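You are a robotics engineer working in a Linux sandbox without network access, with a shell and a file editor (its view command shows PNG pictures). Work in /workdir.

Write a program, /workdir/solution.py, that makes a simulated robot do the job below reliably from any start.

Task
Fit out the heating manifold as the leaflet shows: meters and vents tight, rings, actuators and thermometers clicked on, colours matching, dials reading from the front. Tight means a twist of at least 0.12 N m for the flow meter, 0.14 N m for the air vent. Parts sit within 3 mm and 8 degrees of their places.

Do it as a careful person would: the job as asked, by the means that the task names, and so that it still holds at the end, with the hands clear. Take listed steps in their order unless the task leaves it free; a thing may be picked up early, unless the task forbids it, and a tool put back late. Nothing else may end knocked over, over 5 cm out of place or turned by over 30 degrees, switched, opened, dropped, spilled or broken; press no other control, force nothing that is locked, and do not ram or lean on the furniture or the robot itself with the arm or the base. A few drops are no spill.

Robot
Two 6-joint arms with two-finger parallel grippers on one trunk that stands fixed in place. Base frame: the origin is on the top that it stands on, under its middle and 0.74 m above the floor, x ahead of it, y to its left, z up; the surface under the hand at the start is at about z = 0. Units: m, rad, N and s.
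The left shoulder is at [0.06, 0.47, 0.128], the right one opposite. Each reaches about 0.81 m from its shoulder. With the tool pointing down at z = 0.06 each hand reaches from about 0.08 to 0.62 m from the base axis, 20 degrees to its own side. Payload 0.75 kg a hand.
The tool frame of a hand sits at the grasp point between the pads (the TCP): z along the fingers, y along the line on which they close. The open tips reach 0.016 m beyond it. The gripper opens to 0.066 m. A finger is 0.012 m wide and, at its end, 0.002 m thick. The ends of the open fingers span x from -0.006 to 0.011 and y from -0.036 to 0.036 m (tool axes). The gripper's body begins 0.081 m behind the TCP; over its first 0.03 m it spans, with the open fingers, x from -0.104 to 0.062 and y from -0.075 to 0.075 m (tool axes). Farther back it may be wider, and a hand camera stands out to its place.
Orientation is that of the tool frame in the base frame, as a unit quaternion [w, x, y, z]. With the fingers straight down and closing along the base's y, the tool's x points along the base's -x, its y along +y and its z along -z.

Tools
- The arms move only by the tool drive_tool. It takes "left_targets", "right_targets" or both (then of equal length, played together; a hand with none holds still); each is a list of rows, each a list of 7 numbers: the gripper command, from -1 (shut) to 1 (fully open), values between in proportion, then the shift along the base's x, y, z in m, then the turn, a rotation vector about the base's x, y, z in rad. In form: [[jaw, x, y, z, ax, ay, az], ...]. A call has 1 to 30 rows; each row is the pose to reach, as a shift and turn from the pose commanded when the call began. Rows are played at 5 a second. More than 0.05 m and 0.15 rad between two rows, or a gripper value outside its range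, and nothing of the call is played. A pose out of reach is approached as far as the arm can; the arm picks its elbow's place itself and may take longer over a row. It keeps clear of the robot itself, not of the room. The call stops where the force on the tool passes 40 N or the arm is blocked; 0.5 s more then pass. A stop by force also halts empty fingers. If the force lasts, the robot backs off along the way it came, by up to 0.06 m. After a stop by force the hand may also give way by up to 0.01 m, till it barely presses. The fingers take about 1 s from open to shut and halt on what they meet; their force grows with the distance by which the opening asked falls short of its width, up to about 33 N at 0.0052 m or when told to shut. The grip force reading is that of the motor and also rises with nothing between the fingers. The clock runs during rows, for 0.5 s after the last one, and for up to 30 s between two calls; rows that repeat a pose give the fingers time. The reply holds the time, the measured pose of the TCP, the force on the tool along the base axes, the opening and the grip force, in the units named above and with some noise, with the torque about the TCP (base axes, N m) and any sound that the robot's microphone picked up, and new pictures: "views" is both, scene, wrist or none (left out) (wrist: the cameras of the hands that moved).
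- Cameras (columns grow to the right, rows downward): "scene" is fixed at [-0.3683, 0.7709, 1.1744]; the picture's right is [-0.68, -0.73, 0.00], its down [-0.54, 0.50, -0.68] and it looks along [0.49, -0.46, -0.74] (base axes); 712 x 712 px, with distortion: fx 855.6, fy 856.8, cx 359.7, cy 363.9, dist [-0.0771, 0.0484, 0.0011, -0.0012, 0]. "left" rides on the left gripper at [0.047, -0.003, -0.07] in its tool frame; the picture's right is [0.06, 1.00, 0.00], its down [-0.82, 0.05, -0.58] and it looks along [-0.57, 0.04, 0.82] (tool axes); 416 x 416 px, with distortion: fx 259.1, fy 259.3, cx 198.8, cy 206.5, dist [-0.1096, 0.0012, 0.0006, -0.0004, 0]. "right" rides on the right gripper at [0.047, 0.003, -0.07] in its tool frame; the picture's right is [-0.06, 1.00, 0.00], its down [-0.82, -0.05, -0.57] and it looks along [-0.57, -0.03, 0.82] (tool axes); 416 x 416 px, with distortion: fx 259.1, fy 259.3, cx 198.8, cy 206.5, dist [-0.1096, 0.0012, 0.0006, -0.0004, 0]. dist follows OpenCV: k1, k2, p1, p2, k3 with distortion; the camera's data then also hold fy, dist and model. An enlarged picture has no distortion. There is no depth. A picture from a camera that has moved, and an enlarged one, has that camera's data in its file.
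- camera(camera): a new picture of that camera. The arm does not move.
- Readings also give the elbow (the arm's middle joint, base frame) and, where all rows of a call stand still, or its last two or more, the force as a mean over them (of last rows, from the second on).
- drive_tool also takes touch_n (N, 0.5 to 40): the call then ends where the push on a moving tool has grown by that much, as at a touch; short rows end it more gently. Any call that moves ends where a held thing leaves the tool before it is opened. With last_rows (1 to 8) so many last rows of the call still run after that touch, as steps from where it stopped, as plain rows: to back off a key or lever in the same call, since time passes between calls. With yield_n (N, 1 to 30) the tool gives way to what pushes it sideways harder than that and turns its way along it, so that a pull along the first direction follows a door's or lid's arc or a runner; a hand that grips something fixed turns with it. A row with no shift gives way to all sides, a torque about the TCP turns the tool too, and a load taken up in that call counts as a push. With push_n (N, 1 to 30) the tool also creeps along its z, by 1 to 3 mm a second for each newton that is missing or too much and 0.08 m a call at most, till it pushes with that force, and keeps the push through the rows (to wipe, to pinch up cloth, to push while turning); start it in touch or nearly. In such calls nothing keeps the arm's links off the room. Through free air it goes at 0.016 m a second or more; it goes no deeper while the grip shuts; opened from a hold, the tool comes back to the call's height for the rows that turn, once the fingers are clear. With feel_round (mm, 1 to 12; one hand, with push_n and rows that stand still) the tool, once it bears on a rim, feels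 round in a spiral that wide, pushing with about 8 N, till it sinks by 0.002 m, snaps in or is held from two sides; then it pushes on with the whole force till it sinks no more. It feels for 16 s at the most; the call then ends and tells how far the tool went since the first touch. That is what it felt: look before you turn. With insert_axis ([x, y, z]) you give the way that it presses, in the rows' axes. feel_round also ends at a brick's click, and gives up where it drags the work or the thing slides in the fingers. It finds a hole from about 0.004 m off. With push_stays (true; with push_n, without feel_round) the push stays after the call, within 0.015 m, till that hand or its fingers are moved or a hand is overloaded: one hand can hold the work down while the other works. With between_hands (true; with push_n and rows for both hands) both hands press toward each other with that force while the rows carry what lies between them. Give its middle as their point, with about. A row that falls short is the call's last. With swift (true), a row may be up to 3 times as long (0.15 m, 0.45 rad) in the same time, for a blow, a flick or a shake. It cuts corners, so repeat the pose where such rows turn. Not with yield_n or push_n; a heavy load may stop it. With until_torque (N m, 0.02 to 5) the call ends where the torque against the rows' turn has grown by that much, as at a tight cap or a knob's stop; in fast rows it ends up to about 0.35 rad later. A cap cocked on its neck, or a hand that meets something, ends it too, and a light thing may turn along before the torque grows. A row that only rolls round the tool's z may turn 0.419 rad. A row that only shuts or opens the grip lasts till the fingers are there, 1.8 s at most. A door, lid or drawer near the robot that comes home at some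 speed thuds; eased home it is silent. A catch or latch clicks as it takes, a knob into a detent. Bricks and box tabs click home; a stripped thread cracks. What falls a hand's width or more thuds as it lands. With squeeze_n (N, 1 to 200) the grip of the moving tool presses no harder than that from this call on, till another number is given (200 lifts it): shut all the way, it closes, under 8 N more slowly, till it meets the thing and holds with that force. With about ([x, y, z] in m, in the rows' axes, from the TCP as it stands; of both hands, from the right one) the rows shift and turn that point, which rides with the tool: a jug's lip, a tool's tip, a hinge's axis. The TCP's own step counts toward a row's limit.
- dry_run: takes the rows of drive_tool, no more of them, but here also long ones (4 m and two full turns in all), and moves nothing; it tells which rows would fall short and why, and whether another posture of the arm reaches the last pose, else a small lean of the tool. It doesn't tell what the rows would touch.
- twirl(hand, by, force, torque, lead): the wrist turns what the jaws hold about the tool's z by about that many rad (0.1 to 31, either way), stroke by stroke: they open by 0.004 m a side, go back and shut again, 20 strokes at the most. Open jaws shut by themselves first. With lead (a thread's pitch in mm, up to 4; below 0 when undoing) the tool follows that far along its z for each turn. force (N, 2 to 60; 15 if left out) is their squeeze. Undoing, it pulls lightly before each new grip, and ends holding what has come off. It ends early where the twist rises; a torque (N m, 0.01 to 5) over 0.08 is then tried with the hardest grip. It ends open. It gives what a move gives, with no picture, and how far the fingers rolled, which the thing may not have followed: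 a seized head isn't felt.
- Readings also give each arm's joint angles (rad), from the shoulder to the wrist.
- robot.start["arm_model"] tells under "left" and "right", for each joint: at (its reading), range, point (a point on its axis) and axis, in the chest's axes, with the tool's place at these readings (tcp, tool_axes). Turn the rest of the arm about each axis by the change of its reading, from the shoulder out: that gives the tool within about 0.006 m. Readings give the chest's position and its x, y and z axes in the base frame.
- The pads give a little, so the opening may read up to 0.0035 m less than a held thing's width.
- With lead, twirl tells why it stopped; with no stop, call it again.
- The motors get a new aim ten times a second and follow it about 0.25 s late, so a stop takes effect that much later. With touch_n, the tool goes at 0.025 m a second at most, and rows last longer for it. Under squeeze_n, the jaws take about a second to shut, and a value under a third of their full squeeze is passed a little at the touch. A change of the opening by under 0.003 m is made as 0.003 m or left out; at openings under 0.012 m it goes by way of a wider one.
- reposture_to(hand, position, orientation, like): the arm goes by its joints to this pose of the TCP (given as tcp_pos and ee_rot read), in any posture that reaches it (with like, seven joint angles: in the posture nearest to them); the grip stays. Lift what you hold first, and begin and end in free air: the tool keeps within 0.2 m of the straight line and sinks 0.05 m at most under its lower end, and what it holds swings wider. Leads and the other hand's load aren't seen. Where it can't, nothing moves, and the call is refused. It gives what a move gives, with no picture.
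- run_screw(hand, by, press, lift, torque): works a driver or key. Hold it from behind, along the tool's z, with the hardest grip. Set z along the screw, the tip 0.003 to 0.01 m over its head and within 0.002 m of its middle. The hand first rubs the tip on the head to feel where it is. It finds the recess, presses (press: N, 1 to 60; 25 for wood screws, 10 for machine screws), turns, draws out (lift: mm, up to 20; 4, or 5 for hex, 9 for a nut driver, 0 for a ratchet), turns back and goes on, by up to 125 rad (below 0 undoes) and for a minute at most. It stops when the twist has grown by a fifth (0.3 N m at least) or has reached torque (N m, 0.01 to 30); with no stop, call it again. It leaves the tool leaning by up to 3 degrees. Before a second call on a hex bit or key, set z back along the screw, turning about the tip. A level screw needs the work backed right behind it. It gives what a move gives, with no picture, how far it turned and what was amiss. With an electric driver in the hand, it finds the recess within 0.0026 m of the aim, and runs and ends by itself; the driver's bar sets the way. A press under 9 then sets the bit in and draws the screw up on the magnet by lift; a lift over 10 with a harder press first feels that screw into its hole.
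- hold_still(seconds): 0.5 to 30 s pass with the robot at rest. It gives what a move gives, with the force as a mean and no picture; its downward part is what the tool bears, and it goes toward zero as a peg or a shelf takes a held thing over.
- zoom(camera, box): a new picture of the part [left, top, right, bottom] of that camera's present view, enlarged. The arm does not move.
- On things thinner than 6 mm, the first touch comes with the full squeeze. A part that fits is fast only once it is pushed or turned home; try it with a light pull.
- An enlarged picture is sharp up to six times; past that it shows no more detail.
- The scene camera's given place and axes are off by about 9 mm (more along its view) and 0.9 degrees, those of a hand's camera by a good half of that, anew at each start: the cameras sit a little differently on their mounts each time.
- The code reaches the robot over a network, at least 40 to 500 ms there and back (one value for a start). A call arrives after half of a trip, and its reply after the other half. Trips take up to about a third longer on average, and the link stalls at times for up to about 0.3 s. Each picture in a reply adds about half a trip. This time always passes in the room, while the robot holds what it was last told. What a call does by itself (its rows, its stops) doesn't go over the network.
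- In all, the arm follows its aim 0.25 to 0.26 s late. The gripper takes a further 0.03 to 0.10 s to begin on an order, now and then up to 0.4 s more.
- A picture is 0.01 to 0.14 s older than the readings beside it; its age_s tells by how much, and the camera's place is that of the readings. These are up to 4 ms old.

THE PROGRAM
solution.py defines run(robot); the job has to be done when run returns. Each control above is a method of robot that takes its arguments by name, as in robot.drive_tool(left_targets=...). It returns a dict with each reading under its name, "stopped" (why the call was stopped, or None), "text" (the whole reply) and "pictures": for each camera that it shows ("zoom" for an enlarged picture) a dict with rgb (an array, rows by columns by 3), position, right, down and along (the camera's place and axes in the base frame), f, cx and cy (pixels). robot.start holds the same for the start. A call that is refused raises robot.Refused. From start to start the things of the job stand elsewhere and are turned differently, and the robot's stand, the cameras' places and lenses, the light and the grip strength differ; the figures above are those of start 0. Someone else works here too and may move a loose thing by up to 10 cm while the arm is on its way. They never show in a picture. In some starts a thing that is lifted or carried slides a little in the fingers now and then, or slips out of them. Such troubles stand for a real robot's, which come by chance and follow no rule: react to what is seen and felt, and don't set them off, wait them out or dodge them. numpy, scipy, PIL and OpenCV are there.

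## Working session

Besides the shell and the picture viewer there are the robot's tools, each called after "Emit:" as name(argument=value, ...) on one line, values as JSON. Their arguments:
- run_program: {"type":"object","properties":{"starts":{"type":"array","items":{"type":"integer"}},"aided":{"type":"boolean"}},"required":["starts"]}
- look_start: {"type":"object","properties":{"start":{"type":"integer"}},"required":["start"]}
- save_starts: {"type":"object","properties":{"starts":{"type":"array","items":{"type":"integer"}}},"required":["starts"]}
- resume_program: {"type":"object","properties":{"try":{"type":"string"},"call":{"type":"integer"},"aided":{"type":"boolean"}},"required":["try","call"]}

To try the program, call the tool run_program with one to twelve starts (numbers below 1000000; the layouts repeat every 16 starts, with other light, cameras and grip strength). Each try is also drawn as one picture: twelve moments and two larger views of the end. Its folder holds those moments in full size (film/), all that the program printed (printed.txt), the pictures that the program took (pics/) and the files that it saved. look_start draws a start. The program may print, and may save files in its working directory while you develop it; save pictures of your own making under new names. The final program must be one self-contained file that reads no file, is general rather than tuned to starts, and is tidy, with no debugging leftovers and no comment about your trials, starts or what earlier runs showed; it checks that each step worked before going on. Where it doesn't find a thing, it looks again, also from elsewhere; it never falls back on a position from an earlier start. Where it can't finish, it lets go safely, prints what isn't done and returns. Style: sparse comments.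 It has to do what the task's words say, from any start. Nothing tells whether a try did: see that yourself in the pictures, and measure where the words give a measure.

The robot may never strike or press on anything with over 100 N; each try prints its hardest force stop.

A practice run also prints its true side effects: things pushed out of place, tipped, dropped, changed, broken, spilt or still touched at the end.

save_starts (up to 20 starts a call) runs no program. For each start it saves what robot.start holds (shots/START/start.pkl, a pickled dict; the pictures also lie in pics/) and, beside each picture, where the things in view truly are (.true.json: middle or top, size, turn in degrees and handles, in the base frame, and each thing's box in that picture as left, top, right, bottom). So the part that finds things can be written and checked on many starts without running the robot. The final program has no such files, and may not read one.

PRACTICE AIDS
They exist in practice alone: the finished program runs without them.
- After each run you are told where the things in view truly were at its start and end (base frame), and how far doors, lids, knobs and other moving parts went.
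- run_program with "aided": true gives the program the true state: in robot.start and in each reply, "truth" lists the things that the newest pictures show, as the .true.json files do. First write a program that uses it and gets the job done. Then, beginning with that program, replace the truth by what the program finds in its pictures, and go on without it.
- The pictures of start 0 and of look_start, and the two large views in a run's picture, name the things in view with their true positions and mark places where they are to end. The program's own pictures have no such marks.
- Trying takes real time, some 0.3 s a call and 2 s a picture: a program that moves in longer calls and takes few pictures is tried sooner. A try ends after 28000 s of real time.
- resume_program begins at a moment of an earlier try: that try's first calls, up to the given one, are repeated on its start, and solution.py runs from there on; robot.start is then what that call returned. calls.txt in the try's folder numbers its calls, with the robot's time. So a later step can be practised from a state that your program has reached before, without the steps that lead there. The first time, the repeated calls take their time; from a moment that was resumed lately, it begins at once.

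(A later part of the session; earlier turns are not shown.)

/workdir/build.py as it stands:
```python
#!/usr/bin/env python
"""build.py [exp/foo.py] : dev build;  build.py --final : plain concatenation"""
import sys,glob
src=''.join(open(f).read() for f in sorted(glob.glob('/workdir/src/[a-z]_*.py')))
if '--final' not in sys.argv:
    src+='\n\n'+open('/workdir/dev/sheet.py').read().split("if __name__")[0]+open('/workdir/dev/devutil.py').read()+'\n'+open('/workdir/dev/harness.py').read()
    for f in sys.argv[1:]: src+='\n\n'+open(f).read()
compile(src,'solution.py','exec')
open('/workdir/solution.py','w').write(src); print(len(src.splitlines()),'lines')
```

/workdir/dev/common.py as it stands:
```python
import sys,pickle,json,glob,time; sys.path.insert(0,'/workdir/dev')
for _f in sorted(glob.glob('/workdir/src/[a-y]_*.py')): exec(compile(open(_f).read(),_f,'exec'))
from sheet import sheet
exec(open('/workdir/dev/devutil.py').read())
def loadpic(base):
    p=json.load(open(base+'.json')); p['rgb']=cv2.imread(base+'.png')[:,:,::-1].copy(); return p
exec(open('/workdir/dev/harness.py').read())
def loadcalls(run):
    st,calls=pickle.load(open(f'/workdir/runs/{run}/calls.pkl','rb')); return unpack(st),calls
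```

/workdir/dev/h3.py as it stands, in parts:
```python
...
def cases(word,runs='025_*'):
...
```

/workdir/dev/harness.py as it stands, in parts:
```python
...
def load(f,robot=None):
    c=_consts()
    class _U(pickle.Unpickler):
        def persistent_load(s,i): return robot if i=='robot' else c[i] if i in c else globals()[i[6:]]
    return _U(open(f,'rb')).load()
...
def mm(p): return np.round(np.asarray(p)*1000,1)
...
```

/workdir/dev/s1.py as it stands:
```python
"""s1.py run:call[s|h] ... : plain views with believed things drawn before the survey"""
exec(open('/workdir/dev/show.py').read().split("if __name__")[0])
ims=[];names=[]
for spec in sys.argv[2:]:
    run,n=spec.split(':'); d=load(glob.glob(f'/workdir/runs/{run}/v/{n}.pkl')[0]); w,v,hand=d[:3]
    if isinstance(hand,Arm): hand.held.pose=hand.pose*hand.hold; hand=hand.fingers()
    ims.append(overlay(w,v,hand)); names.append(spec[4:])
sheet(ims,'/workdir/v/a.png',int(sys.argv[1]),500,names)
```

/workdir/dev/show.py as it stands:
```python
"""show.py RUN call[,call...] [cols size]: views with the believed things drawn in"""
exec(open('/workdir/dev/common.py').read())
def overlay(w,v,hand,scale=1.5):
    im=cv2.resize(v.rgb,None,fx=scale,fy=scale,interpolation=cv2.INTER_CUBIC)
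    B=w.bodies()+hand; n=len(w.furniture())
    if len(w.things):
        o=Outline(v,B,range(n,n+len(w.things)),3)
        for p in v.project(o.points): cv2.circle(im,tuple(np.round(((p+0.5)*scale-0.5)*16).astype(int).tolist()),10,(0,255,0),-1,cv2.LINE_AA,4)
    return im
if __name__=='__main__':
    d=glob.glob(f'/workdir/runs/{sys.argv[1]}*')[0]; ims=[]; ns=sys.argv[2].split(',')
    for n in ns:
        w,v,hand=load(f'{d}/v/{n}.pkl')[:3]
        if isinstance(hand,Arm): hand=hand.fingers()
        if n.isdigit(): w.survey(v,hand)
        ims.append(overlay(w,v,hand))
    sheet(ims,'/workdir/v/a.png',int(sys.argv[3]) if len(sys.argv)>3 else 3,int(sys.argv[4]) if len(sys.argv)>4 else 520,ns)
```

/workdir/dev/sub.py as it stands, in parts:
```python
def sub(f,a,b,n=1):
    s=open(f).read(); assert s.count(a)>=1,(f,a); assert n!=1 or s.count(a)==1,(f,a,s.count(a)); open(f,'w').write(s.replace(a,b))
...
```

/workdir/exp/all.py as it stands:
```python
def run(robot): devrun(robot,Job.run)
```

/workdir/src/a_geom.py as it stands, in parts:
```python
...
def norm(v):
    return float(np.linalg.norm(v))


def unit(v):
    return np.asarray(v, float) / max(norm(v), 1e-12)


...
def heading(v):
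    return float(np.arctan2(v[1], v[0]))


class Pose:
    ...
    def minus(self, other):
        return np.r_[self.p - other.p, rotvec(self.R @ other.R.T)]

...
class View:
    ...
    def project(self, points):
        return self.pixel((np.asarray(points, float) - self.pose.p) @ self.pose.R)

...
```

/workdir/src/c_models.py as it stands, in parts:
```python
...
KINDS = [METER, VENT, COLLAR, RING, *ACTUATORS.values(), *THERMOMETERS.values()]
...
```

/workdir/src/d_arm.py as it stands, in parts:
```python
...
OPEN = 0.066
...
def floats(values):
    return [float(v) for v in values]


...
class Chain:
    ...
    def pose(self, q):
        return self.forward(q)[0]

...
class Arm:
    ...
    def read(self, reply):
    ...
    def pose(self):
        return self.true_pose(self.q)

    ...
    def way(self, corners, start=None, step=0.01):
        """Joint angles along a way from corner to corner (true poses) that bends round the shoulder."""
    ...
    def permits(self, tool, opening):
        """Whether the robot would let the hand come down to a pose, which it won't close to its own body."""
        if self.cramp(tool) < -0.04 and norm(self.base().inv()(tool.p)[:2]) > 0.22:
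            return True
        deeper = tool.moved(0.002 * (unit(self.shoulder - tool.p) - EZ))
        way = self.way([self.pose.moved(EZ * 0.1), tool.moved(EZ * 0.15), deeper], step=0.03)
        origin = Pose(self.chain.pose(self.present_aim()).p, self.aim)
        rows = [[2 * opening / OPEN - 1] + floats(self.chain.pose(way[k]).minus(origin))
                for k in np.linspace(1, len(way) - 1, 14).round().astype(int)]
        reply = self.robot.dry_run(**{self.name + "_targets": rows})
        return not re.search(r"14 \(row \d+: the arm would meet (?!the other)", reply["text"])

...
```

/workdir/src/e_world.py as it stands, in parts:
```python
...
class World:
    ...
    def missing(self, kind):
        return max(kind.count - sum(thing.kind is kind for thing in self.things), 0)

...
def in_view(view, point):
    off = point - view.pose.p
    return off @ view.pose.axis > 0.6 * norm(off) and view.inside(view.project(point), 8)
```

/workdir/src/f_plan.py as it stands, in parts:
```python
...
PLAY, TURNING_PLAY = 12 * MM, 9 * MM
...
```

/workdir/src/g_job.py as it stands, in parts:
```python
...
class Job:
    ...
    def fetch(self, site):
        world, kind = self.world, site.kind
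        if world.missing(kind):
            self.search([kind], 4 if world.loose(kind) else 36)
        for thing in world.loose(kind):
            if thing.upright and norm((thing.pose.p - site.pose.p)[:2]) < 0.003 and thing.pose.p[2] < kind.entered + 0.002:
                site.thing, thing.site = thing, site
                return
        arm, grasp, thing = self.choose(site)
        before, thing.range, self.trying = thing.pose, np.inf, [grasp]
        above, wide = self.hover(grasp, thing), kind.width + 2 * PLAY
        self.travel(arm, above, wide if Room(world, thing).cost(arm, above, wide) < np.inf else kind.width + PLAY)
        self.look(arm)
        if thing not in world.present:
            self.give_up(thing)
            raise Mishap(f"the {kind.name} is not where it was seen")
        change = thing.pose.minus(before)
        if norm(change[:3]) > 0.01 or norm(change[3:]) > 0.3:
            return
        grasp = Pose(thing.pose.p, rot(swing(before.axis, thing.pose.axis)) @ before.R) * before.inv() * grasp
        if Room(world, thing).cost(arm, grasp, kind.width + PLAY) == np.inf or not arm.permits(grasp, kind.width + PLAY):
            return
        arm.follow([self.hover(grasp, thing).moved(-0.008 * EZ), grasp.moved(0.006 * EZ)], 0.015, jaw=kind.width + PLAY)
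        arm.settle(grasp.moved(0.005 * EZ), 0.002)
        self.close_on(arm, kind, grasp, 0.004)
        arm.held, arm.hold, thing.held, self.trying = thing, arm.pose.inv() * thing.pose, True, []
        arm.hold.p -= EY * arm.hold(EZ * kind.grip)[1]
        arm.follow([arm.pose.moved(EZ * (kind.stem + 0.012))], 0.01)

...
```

```bash
cd /workdir; export OMP_NUM_THREADS=1 OPENBLAS_NUM_THREADS=1; cat > dev/k13.py <<'E'
exec(open('/workdir/dev/cases.py').read())
for r,p in (('037_start1041',[345.2,-400.5,26]),('037_start1073',[346.2,-418.8,26]),('037_start1089',[186.3,473.1,8])):
    p=np.array(p)/1000; print(r); ims=[]
    for c in sorted(int(os.path.basename(g)[:-4]) for g in glob.glob(f'/workdir/runs/{r}/v/*[0-9].pkl')):
        w,view,hand=load(f'/workdir/runs/{r}/v/{c}.pkl')
        d=norm(p-view.pose.p)
        print(c,mm(view.pose.p),'yaw %.0f'%np.degrees(heading(view.pose.axis)),'d %.2f'%d,in_view(view,p),view.project(p).round() if in_view(view,p) else '',[k.name for k in KINDS if w.missing(k)])
E
python dev/k13.py
```

```text
037_start1041
7 [ 237.  -171.   362.2] yaw 50 d 0.42 False  ['flow meter', 'air vent', 'lock collar', 'adapter ring', 'yellow actuator', 'green actuator', 'orange actuator', 'purple actuator', 'red thermometer', 'blue thermometer']
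10 [ 304.2 -168.2  333.2] yaw 92 d 0.39 False  ['flow meter', 'air vent', 'lock collar', 'adapter ring', 'yellow actuator', 'orange actuator', 'purple actuator', 'red thermometer', 'blue thermometer']
13 [300.5 -96.2 324. ] yaw 123 d 0.43 False  ['flow meter', 'air vent', 'lock collar', 'adapter ring', 'yellow actuator', 'orange actuator', 'purple actuator', 'red thermometer', 'blue thermometer']
16 [ 170.8 -275.2  329.6] yaw 54 d 0.37 False  ['flow meter', 'air vent', 'lock collar', 'adapter ring', 'yellow actuator', 'orange actuator', 'purple actuator', 'red thermometer', 'blue thermometer']
19 [257.4 -92.9 319.6] yaw 11 d 0.43 False  ['flow meter', 'air vent', 'lock collar', 'adapter ring', 'yellow actuator', 'orange actuator', 'purple actuator', 'red thermometer', 'blue thermometer']
21 [301.7 -80.  324.1] yaw -26 d 0.44 False  ['flow meter', 'air vent', 'lock collar', 'yellow actuator', 'orange actuator', 'purple actuator', 'red thermometer', 'blue thermometer']
24 [288.5 -98.3 302.3] yaw 50 d 0.41 False  ['flow meter', 'air vent', 'lock collar', 'yellow actuator', 'orange actuator', 'purple actuator', 'red thermometer', 'blue thermometer']
28 [246.2 155.2 374.2] yaw -61 d 0.66 True [119. 300.] ['flow meter', 'air vent', 'lock collar', 'yellow actuator', 'orange actuator', 'purple actuator', 'red thermometer', 'blue thermometer']
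30 [217.   69.2 345.7] yaw -18 d 0.58 False  ['flow meter', 'air vent', 'lock collar', 'yellow actuator', 'orange actuator', 'purple actuator', 'red thermometer']
32 [274.   58.  336.4] yaw 20 d 0.56 False  ['flow meter', 'air vent', 'lock collar', 'yellow actuator', 'orange actuator', 'purple actuator']
34 [184.3 239.  338.4] yaw -59 d 0.73 True [127. 254.] ['flow meter', 'air vent', 'lock collar', 'yellow actuator', 'orange actuator', 'purple actuator']
37 [293.5 109.  331.2] yaw -97 d 0.60 True [261. 372.] ['flow meter', 'air vent', 'lock collar', 'yellow actuator', 'orange actuator', 'purple actuator']
40 [285.7  75.8 335.4] yaw -129 d 0.57 False  ['flow meter', 'air vent', 'lock collar', 'yellow actuator', 'orange actuator', 'purple actuator']
42 [258.3 101.  318.1] yaw -54 d 0.59 True [ 91. 405.] ['flow meter', 'air vent', 'lock collar', 'yellow actuator', 'orange actuator', 'purple actuator']
45 [369.1 196.6 261.5] yaw 71 d 0.64 False  ['flow meter', 'air vent', 'lock collar', 'yellow actuator', 'orange actuator', 'purple actuator']
49 [351.6  95.9 261.5] yaw -103 d 0.55 True [267. 402.] ['lock collar', 'yellow actuator', 'orange actuator', 'purple actuator']
54 [ 195.6 -353.8  251.1] yaw 32 d 0.27 True [ 78. 205.] ['lock collar', 'yellow actuator', 'orange actuator', 'purple actuator']
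57 [179.7  -6.4 245.5] yaw 71 d 0.48 False  ['lock collar', 'purple actuator']
61 [219. 424. 262.] yaw -13 d 0.87 False  ['lock collar', 'purple actuator']
65 [ 322.8 -570.5  247.8] yaw 28 d 0.28 True [342. 210.] ['purple actuator']
68 [ 106.2 -296.2  248.2] yaw 70 d 0.34 False  ['purple actuator']
71 [ 429.3 -360.4  249.7] yaw 66 d 0.24 False  ['purple actuator']
74 [410.5 357.7 261.5] yaw -14 d 0.80 False  ['purple actuator']
77 [ 52.3 315.8 262.7] yaw -89 d 0.81 False  ['purple actuator']
79 [285.2 694.8 260.7] yaw -61 d 1.12 False  ['purple actuator']
83 [ 163.6 -600.9  248.9] yaw -63 d 0.35 False  ['purple actuator']
87 [ 290.5 -159.8  247.9] yaw 104 d 0.33 False  ['purple actuator']
92 [351.8 255.3 260.6] yaw -34 d 0.70 False  ['purple actuator']
94 [505.6 621.7 260.5] yaw 26 d 1.06 False  ['purple actuator']
97 [320.2 -68.8 247.5] yaw 52 d 0.40 False  ['purple actuator']
100 [ 444.9 -794.6  250.9] yaw 59 d 0.46 True [398. 337.] ['purple actuator']
104 [109.3 633.9 261.8] yaw 82 d 1.09 False  ['purple actuator']
107 [430.9 383.6 260.5] yaw -67 d 0.82 False  ['purple actuator']
111 [ 543.9 -482.7  247.2] yaw 47 d 0.31 False  ['purple actuator']
115 [  71.2 -284.4  250.2] yaw 140 d 0.37 False  ['purple actuator']
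119 [ 255.4 -367.2  248.5] yaw -89 d 0.24 True [305. 141.] ['purple actuator']
131 [272.7 534.8 130.6] yaw -143 d 0.94 False  []
142 [190.1 466.5 135.2] yaw 10 d 0.89 False  []
152 [139.   61.5 130.4] yaw 146 d 0.52 False  []
163 [143.9  58.4 130.1] yaw 128 d 0.51 False  []
037_start1073
8 [ 244.1 -209.1  359.1] yaw 47 d 0.41 False  ['flow meter', 'air vent', 'lock collar', 'adapter ring', 'yellow actuator', 'green actuator', 'orange actuator', 'purple actuator', 'red thermometer', 'blue thermometer']
11 [ 305.5 -185.1  332.5] yaw 92 d 0.39 False  ['flow meter', 'air vent', 'lock collar', 'adapter ring', 'yellow actuator', 'orange actuator', 'purple actuator', 'red thermometer', 'blue thermometer']
14 [ 304.9 -119.   320.9] yaw 123 d 0.42 False  ['flow meter', 'air vent', 'lock collar', 'adapter ring', 'yellow actuator', 'orange actuator', 'purple actuator', 'red thermometer', 'blue thermometer']
17 [ 172.4 -287.8  328.4] yaw 53 d 0.37 False  ['flow meter', 'air vent', 'lock collar', 'adapter ring', 'yellow actuator', 'orange actuator', 'purple actuator', 'red thermometer', 'blue thermometer']
19 [ 262.4 -105.7  316.9] yaw 11 d 0.44 False  ['flow meter', 'air vent', 'lock collar', 'adapter ring', 'yellow actuator', 'orange actuator', 'purple actuator', 'red thermometer', 'blue thermometer']
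21 [308.1 -92.8 324.7] yaw -25 d 0.44 False  ['flow meter', 'air vent', 'lock collar', 'yellow actuator', 'orange actuator', 'purple actuator', 'red thermometer', 'blue thermometer']
24 [ 290.1 -115.6  300.7] yaw 50 d 0.41 False  ['flow meter', 'air vent', 'lock collar', 'yellow actuator', 'orange actuator', 'purple actuator', 'red thermometer', 'blue thermometer']
27 [271.5 115.5 370.2] yaw -63 d 0.64 True [117. 297.] ['flow meter', 'air vent', 'lock collar', 'yellow actuator', 'orange actuator', 'purple actuator', 'red thermometer', 'blue thermometer']
29 [232.4  47.7 340. ] yaw -19 d 0.57 False  ['flow meter', 'air vent', 'lock collar', 'yellow actuator', 'orange actuator', 'purple actuator', 'red thermometer', 'blue thermometer']
32 [291.2  41.1 329.7] yaw 21 d 0.55 False  ['flow meter', 'air vent', 'lock collar', 'yellow actuator', 'orange actuator', 'purple actuator']
35 [202.6 216.  336.7] yaw -61 d 0.72 True [130. 253.] ['flow meter', 'air vent', 'lock collar', 'yellow actuator', 'orange actuator', 'purple actuator']
38 [303.   86.8 325.5] yaw -99 d 0.59 True [265. 374.] ['flow meter', 'air vent', 'lock collar', 'yellow actuator', 'orange actuator', 'purple actuator']
41 [299.1  49.2 331.1] yaw -129 d 0.56 False  ['flow meter', 'air vent', 'lock collar', 'yellow actuator', 'orange actuator', 'purple actuator']
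44 [272.3  77.7 305.5] yaw -57 d 0.57 False  ['flow meter', 'air vent', 'lock collar', 'yellow actuator', 'orange actuator', 'purple actuator']
47 [393.5 191.7 261.3] yaw 70 d 0.66 False  ['flow meter', 'air vent', 'lock collar', 'yellow actuator', 'orange actuator', 'purple actuator']
51 [370.4  77.6 254.4] yaw -103 d 0.55 False  ['lock collar', 'yellow actuator', 'orange actuator', 'purple actuator']
56 [ 191.9 -362.6  247.3] yaw 33 d 0.28 True [ 63. 204.] ['lock collar', 'yellow actuator', 'orange actuator', 'purple actuator']
59 [173.4 -17.4 246.3] yaw 69 d 0.49 False  ['lock collar', 'purple actuator']
63 [245.9 406.6 256.8] yaw -13 d 0.86 False  ['lock collar', 'purple actuator']
66 [ 317.  -580.4  246.4] yaw 28 d 0.27 True [333. 212.] ['purple actuator']
68 [  13.4 -163.3  246.8] yaw -13 d 0.47 True [ 78. 378.] ['purple actuator']
71 [ 370.7 -262.4  249.3] yaw 84 d 0.27 False  ['purple actuator']
74 [176.5 323.1 257.2] yaw -50 d 0.80 False  ['purple actuator']
77 [340.5 545.4 254.5] yaw 24 d 0.99 False  ['purple actuator']
80 [ 165.8 -609.3  246.4] yaw -61 d 0.34 False  ['purple actuator']
83 [ 533.9 -466.   247.4] yaw -4 d 0.29 False  ['purple actuator']
87 [454.6 364.3 256.3] yaw -65 d 0.82 False  ['purple actuator']
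90 [ 71.4 294.3 257.2] yaw -90 d 0.80 False  ['purple actuator']
94 [179.6 602.4 254.8] yaw 62 d 1.06 False  ['purple actuator']
97 [379.5 240.9 255.5] yaw -33 d 0.70 False  ['purple actuator']
100 [ 441.6 -753.8  248. ] yaw -42 d 0.41 False  ['purple actuator']
104 [ 453.3 -380.3  246.7] yaw 116 d 0.25 True [336. 119.] ['purple actuator']
119 [287.3 511.8 129.4] yaw -144 d 0.94 False  []
129 [211.5 449.8 129. ] yaw 7 d 0.88 False  []
136 [373.1 476.9 117. ] yaw 4 d 0.90 False  []
143 [375.8 478.8 122.2] yaw 3 d 0.90 False  []
037_start1089
7 [ 244.7 -173.9  362.3] yaw 50 d 0.74 True [387. 290.] ['flow meter', 'air vent', 'lock collar', 'adapter ring', 'yellow actuator', 'green actuator', 'orange actuator', 'purple actuator', 'red thermometer', 'blue thermometer']
10 [ 309.6 -167.1  338.9] yaw 92 d 0.73 True [238. 367.] ['flow meter', 'air vent', 'lock collar', 'adapter ring', 'yellow actuator', 'orange actuator', 'purple actuator', 'red thermometer', 'blue thermometer']
13 [303.8 -93.3 325.3] yaw 124 d 0.66 False  ['flow meter', 'air vent', 'lock collar', 'adapter ring', 'yellow actuator', 'orange actuator', 'purple actuator', 'red thermometer', 'blue thermometer']
15 [ 175.6 -274.7  332.9] yaw 55 d 0.82 True [353. 245.] ['flow meter', 'air vent', 'lock collar', 'adapter ring', 'yellow actuator', 'orange actuator', 'purple actuator', 'red thermometer', 'blue thermometer']
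17 [261.1 -92.2 322.6] yaw 12 d 0.65 False  ['flow meter', 'air vent', 'lock collar', 'adapter ring', 'yellow actuator', 'orange actuator', 'purple actuator', 'red thermometer', 'blue thermometer']
19 [304.7 -79.  328.9] yaw -25 d 0.65 False  ['flow meter', 'air vent', 'lock collar', 'yellow actuator', 'orange actuator', 'purple actuator', 'red thermometer', 'blue thermometer']
21 [292.4 -96.1 305.3] yaw 50 d 0.65 False  ['flow meter', 'air vent', 'lock collar', 'yellow actuator', 'orange actuator', 'purple actuator', 'red thermometer', 'blue thermometer']
24 [249.2 154.8 370.1] yaw -60 d 0.49 False  ['flow meter', 'air vent', 'lock collar', 'yellow actuator', 'orange actuator', 'purple actuator', 'red thermometer', 'blue thermometer']
27 [223.   64.8 340.9] yaw -18 d 0.53 False  ['flow meter', 'air vent', 'lock collar', 'yellow actuator', 'orange actuator', 'purple actuator', 'red thermometer']
29 [280.9  58.2 330.8] yaw 21 d 0.53 False  ['flow meter', 'air vent', 'lock collar', 'yellow actuator', 'orange actuator', 'purple actuator']
31 [185.4 232.6 336.6] yaw -59 d 0.41 False  ['flow meter', 'air vent', 'lock collar', 'yellow actuator', 'orange actuator', 'purple actuator']
34 [291.  109.2 325.3] yaw -96 d 0.49 False  ['flow meter', 'air vent', 'lock collar', 'yellow actuator', 'orange actuator', 'purple actuator']
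37 [289.   70.1 331.7] yaw -127 d 0.53 False  ['flow meter', 'air vent', 'lock collar', 'yellow actuator', 'orange actuator', 'purple actuator']
40 [259.9  98.1 309.8] yaw -54 d 0.49 False  ['flow meter', 'air vent', 'lock collar', 'yellow actuator', 'orange actuator', 'purple actuator']
43 [374.6 200.7 258.1] yaw 72 d 0.41 True [404. 258.] ['flow meter', 'air vent', 'lock collar', 'yellow actuator', 'orange actuator', 'purple actuator']
47 [344.   90.9 256.1] yaw -100 d 0.48 False  ['lock collar', 'yellow actuator', 'orange actuator', 'purple actuator']
53 [ 367.7 -389.5  252.6] yaw 115 d 0.91 False  ['lock collar', 'yellow actuator', 'orange actuator', 'purple actuator']
57 [152.3 333.9 256.5] yaw -51 d 0.29 False  ['lock collar', 'yellow actuator']
60 [203.3  22.6 254.7] yaw -122 d 0.51 False  ['lock collar', 'yellow actuator']
65 [ 328.2 -544.9  251.6] yaw -25 d 1.06 False  ['lock collar']
69 [339.1 606.8 255.2] yaw -79 d 0.32 True [ 36. 205.] ['lock collar']
71 [412.8 354.4 254.7] yaw -13 d 0.36 False  ['lock collar']
74 [318.7  80.5 257.6] yaw -50 d 0.48 False  ['lock collar']
78 [ 434.9 -362.1  251.1] yaw 65 d 0.90 False  ['lock collar']
81 [ 168.8 -600.8  252.3] yaw -61 d 1.10 False  ['lock collar']
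83 [  26.1 -256.3  252.4] yaw -14 d 0.79 False  ['lock collar']
86 [ 10.7 166.8 256.3] yaw 15 d 0.43 True [385. 289.] ['lock collar']
89 [349.6 218.6 255.5] yaw 19 d 0.39 False  ['lock collar']
92 [161.5 615.4 256.9] yaw 63 d 0.29 False  ['lock collar']
95 [560.4 615.2 255.2] yaw 129 d 0.47 False  ['lock collar']
99 [ 542.1 -460.   250.5] yaw -4 d 1.03 False  ['lock collar']
102 [329.1 -17.4 252.9] yaw -52 d 0.57 False  ['lock collar']
104 [ 257.2 -436.   253.7] yaw -56 d 0.94 False  ['lock collar']
107 [324.4 359.6 256.3] yaw 39 d 0.31 True [379.  52.] ['lock collar']
112 [162.3 467.8 126.1] yaw 5 d 0.12 True [204. 148.] []
122 [127.   81.6 116. ] yaw -69 d 0.41 False  []
132 [127.5  80.5 127.1] yaw -70 d 0.41 False  []
```

```bash
cd /workdir; export OMP_NUM_THREADS=1 OPENBLAS_NUM_THREADS=1; python dev/s1.py 3 037_start1041:54 037_start1041:65 037_start1041:119 037_start1073:56 037_start1073:66 037_start1089:69
```

```text
(no output)
```

View /workdir/v/a.png

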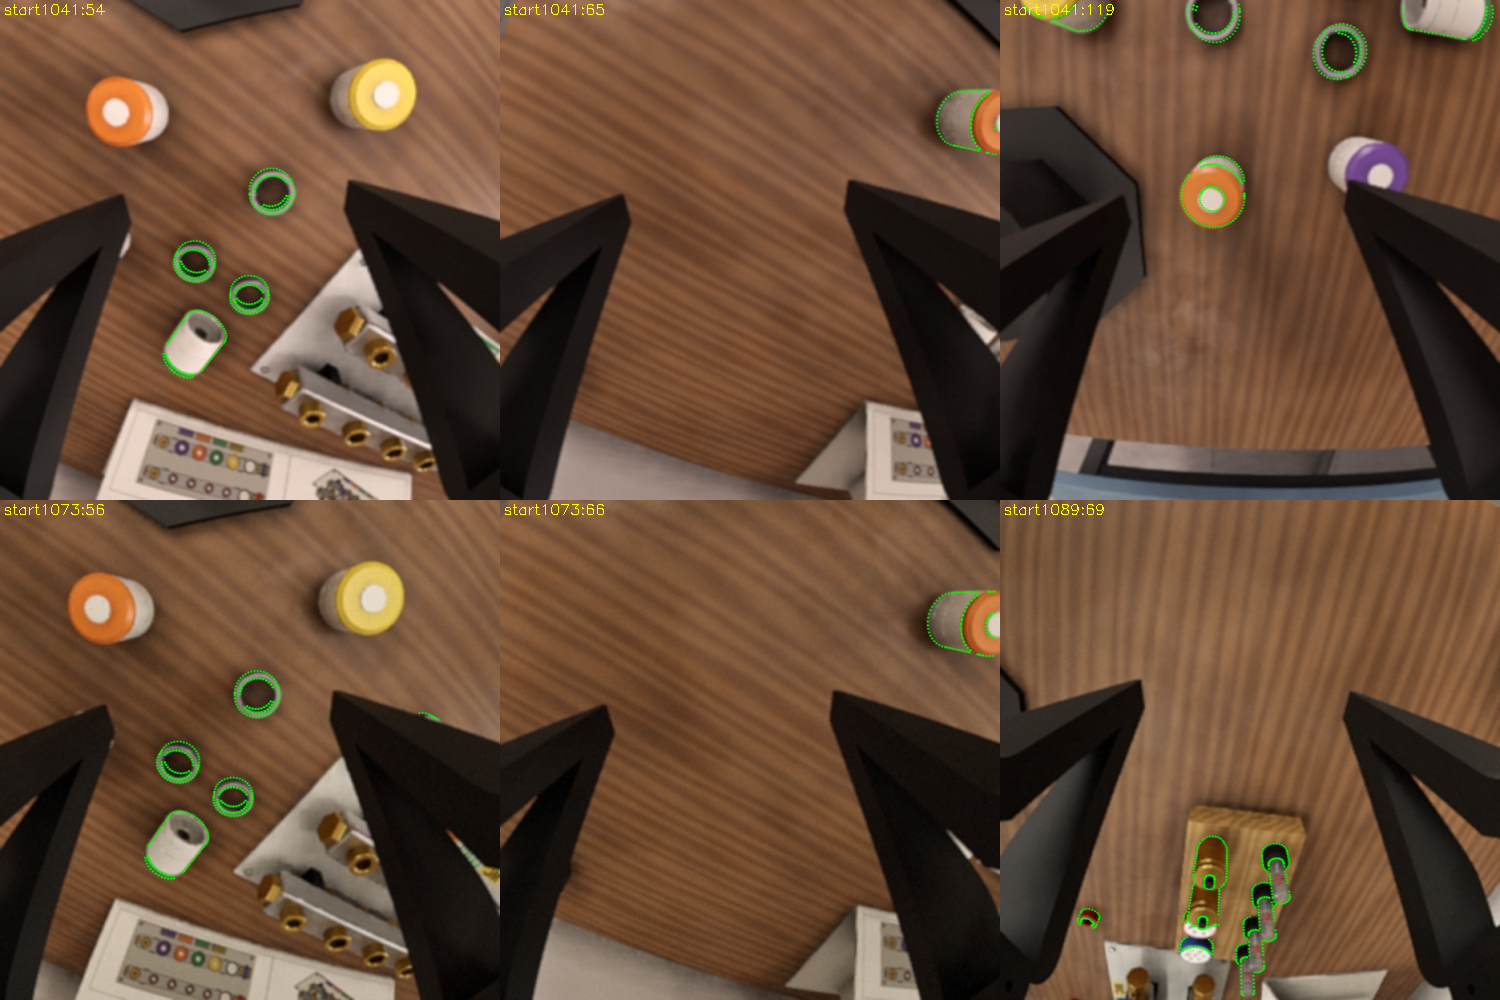

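```bash
cd /workdir; cp -r src old/src_037; cat dev/sub.py; python - <<'E'
exec(open('/workdir/dev/sub.py').read())
sub('/workdir/src/d_arm.py','''        rows = [[2 * opening / OPEN - 1] + floats(self.chain.pose(way[k]).minus(origin))
                for k in np.linspace(1, len(way) - 1, 14).round().astype(int)]
        reply = self.robot.dry_run(**{self.name + "_targets": rows})
''','''        rows = [self.chain.pose(way[k]).minus(origin) for k in np.linspace(1, len(way) - 1, 14).round().astype(int)]
        for before, row in zip(rows, rows[1:]):
            if before[3:] @ row[3:] < -4:
                row[3:] -= 2 * np.pi * unit(row[3:])
        reply = self.robot.dry_run(**{self.name + "_targets": [[2 * opening / OPEN - 1] + floats(row) for row in rows]})
''')
sub('/workdir/src/g_job.py','''not arm.permits(grasp, kind.width + PLAY):
            return
''','''not arm.permits(grasp, kind.width + PLAY):
            return world.shunned.append(grasp)
''')
E
git diff 2>/dev/null | head -5; diff -r src old/src_037; cat src/a_geom.py | sed -n 1,120p
```

```text
def sub(f,a,b,n=1):
    s=open(f).read(); assert s.count(a)>=1,(f,a); assert n!=1 or s.count(a)==1,(f,a,s.count(a)); open(f,'w').write(s.replace(a,b))
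def between(f,a,b,new):
    s=open(f).read(); i=s.index(a); j=s.index(b,i); open(f,'w').write(s[:i]+new+s[j:])
diff -r src/d_arm.py old/src_037/d_arm.py
325,329c325,327
<         rows = [self.chain.pose(way[k]).minus(origin) for k in np.linspace(1, len(way) - 1, 14).round().astype(int)]
<         for before, row in zip(rows, rows[1:]):
<             if before[3:] @ row[3:] < -4:
<                 row[3:] -= 2 * np.pi * unit(row[3:])
<         reply = self.robot.dry_run(**{self.name + "_targets": [[2 * opening / OPEN - 1] + floats(row) for row in rows]})
---
>         rows = [[2 * opening / OPEN - 1] + floats(self.chain.pose(way[k]).minus(origin))
>                 for k in np.linspace(1, len(way) - 1, 14).round().astype(int)]
>         reply = self.robot.dry_run(**{self.name + "_targets": rows})
diff -r src/g_job.py old/src_037/g_job.py
236c236
<             return world.shunned.append(grasp)
---
>             return
import itertools
import re

import numpy as np
import cv2
from scipy import ndimage
from scipy.optimize import linear_sum_assignment
from scipy.spatial import ConvexHull
from scipy.spatial.transform import Rotation

MM = 0.001
EX, EY, EZ = np.eye(3)
DOWN = np.diag([-1.0, 1.0, -1.0])


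# ---------------------------------------------------------------- geometry

def rot(v):
    return cv2.Rodrigues(np.array(v, float))[0]


def rotvec(R):
    return Rotation.from_matrix(R).as_rotvec()


def norm(v):
    return float(np.linalg.norm(v))


def unit(v):
    return np.asarray(v, float) / max(norm(v), 1e-12)


def wrap(a):
    return (a + np.pi) % (2 * np.pi) - np.pi


def swing(a, b):
    """The smallest rotation vector that turns direction a into b."""
    axis = np.cross(a, b)
    return unit(axis) * np.arctan2(norm(axis), np.dot(a, b))


def heading(v):
    return float(np.arctan2(v[1], v[0]))


class Pose:
    def __init__(self, p=(0, 0, 0), R=None):
        self.p = np.array(p, float)
        self.R = np.eye(3) if R is None else np.array(R, float)

    def __mul__(self, other):
        return Pose(self(other.p), self.R @ other.R)

    def __call__(self, points):
        return np.asarray(points, float) @ self.R.T + self.p

    def inv(self):
        return Pose(-self.p @ self.R, self.R.T)

    def moved(self, shift, turn=(0, 0, 0)):
        return Pose(self.p + shift, rot(turn) @ self.R)

    def minus(self, other):
        return np.r_[self.p - other.p, rotvec(self.R @ other.R.T)]

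    @property
    def axis(self):
        return self.R[:, 2]

    @property
    def yaw(self):
        return heading(self.R[:, 0])


class View:
    """A picture with its lens and the pose of its camera."""

    def __init__(self, picture):
        u, _, v = np.linalg.svd(np.array([picture[k] for k in ("right", "down", "along")], float).T)
        self.given = self.pose = Pose(picture["position"], u @ v)
        self.f = np.array([picture["f"], picture.get("fy", picture["f"])], float)
        self.c = np.array([picture["cx"], picture["cy"]], float)
        self.dist = np.array(picture.get("dist", [0] * 5), float)
        self.rgb = np.asarray(picture["rgb"])
        self.image = self.rgb.astype(np.float32)
        self.size = np.array(self.rgb.shape[1::-1])
        self.blocked = np.zeros(self.rgb.shape[:2], bool)
        self.tones = balanced(self.image)

    def pixel(self, local):
        depth = np.maximum(local[..., 2], 1e-4)
        x, y = local[..., 0] / depth, local[..., 1] / depth
        r = np.minimum(x * x + y * y, 2.5)
        k1, k2, p1, p2, k3 = self.dist
        g = 1 + r * (k1 + r * (k2 + r * k3))
        return np.stack([x * g + 2 * p1 * x * y + p2 * (r + 2 * x * x),
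                         y * g + p1 * (r + 2 * y * y) + 2 * p2 * x * y], -1) * self.f + self.c

    def project(self, points):
        return self.pixel((np.asarray(points, float) - self.pose.p) @ self.pose.R)

    def rays(self, uv):
        uv = np.asarray(uv, float)
        local = np.concatenate([(uv - self.c) / self.f, np.ones(uv.shape[:-1] + (1,))], -1)
        for _ in range(12 if self.dist.any() else 0):
            local[..., :2] += 1.15 * (uv - self.pixel(local)) / self.f
        return local @ self.pose.R.T / np.linalg.norm(local, axis=-1, keepdims=True)

    def on_level(self, uv, z):
        d = self.rays(uv)
        return self.pose.p + d * ((z - self.pose.p[2]) / np.minimum(d[..., 2], -1e-3))[..., None]

    def inside(self, uv, margin=0):
        return np.all((uv >= margin) & (uv <= self.size - 1 - margin), -1)

    def free(self, uv, margin=2):
        ij = np.clip(np.round(uv).astype(int), 0, self.size - 1)
        return self.inside(uv, margin) & ~self.blocked[ij[..., 1], ij[..., 0]]
```

```bash
cd /workdir; python - <<'E'
exec(open('/workdir/dev/sub.py').read())
sub('/workdir/src/g_job.py','''            return world.shunned.append(grasp)
''','''            world.shunned.append(grasp)
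            return
''')
E
python build.py exp/all.py
```

```text
2282 lines
```

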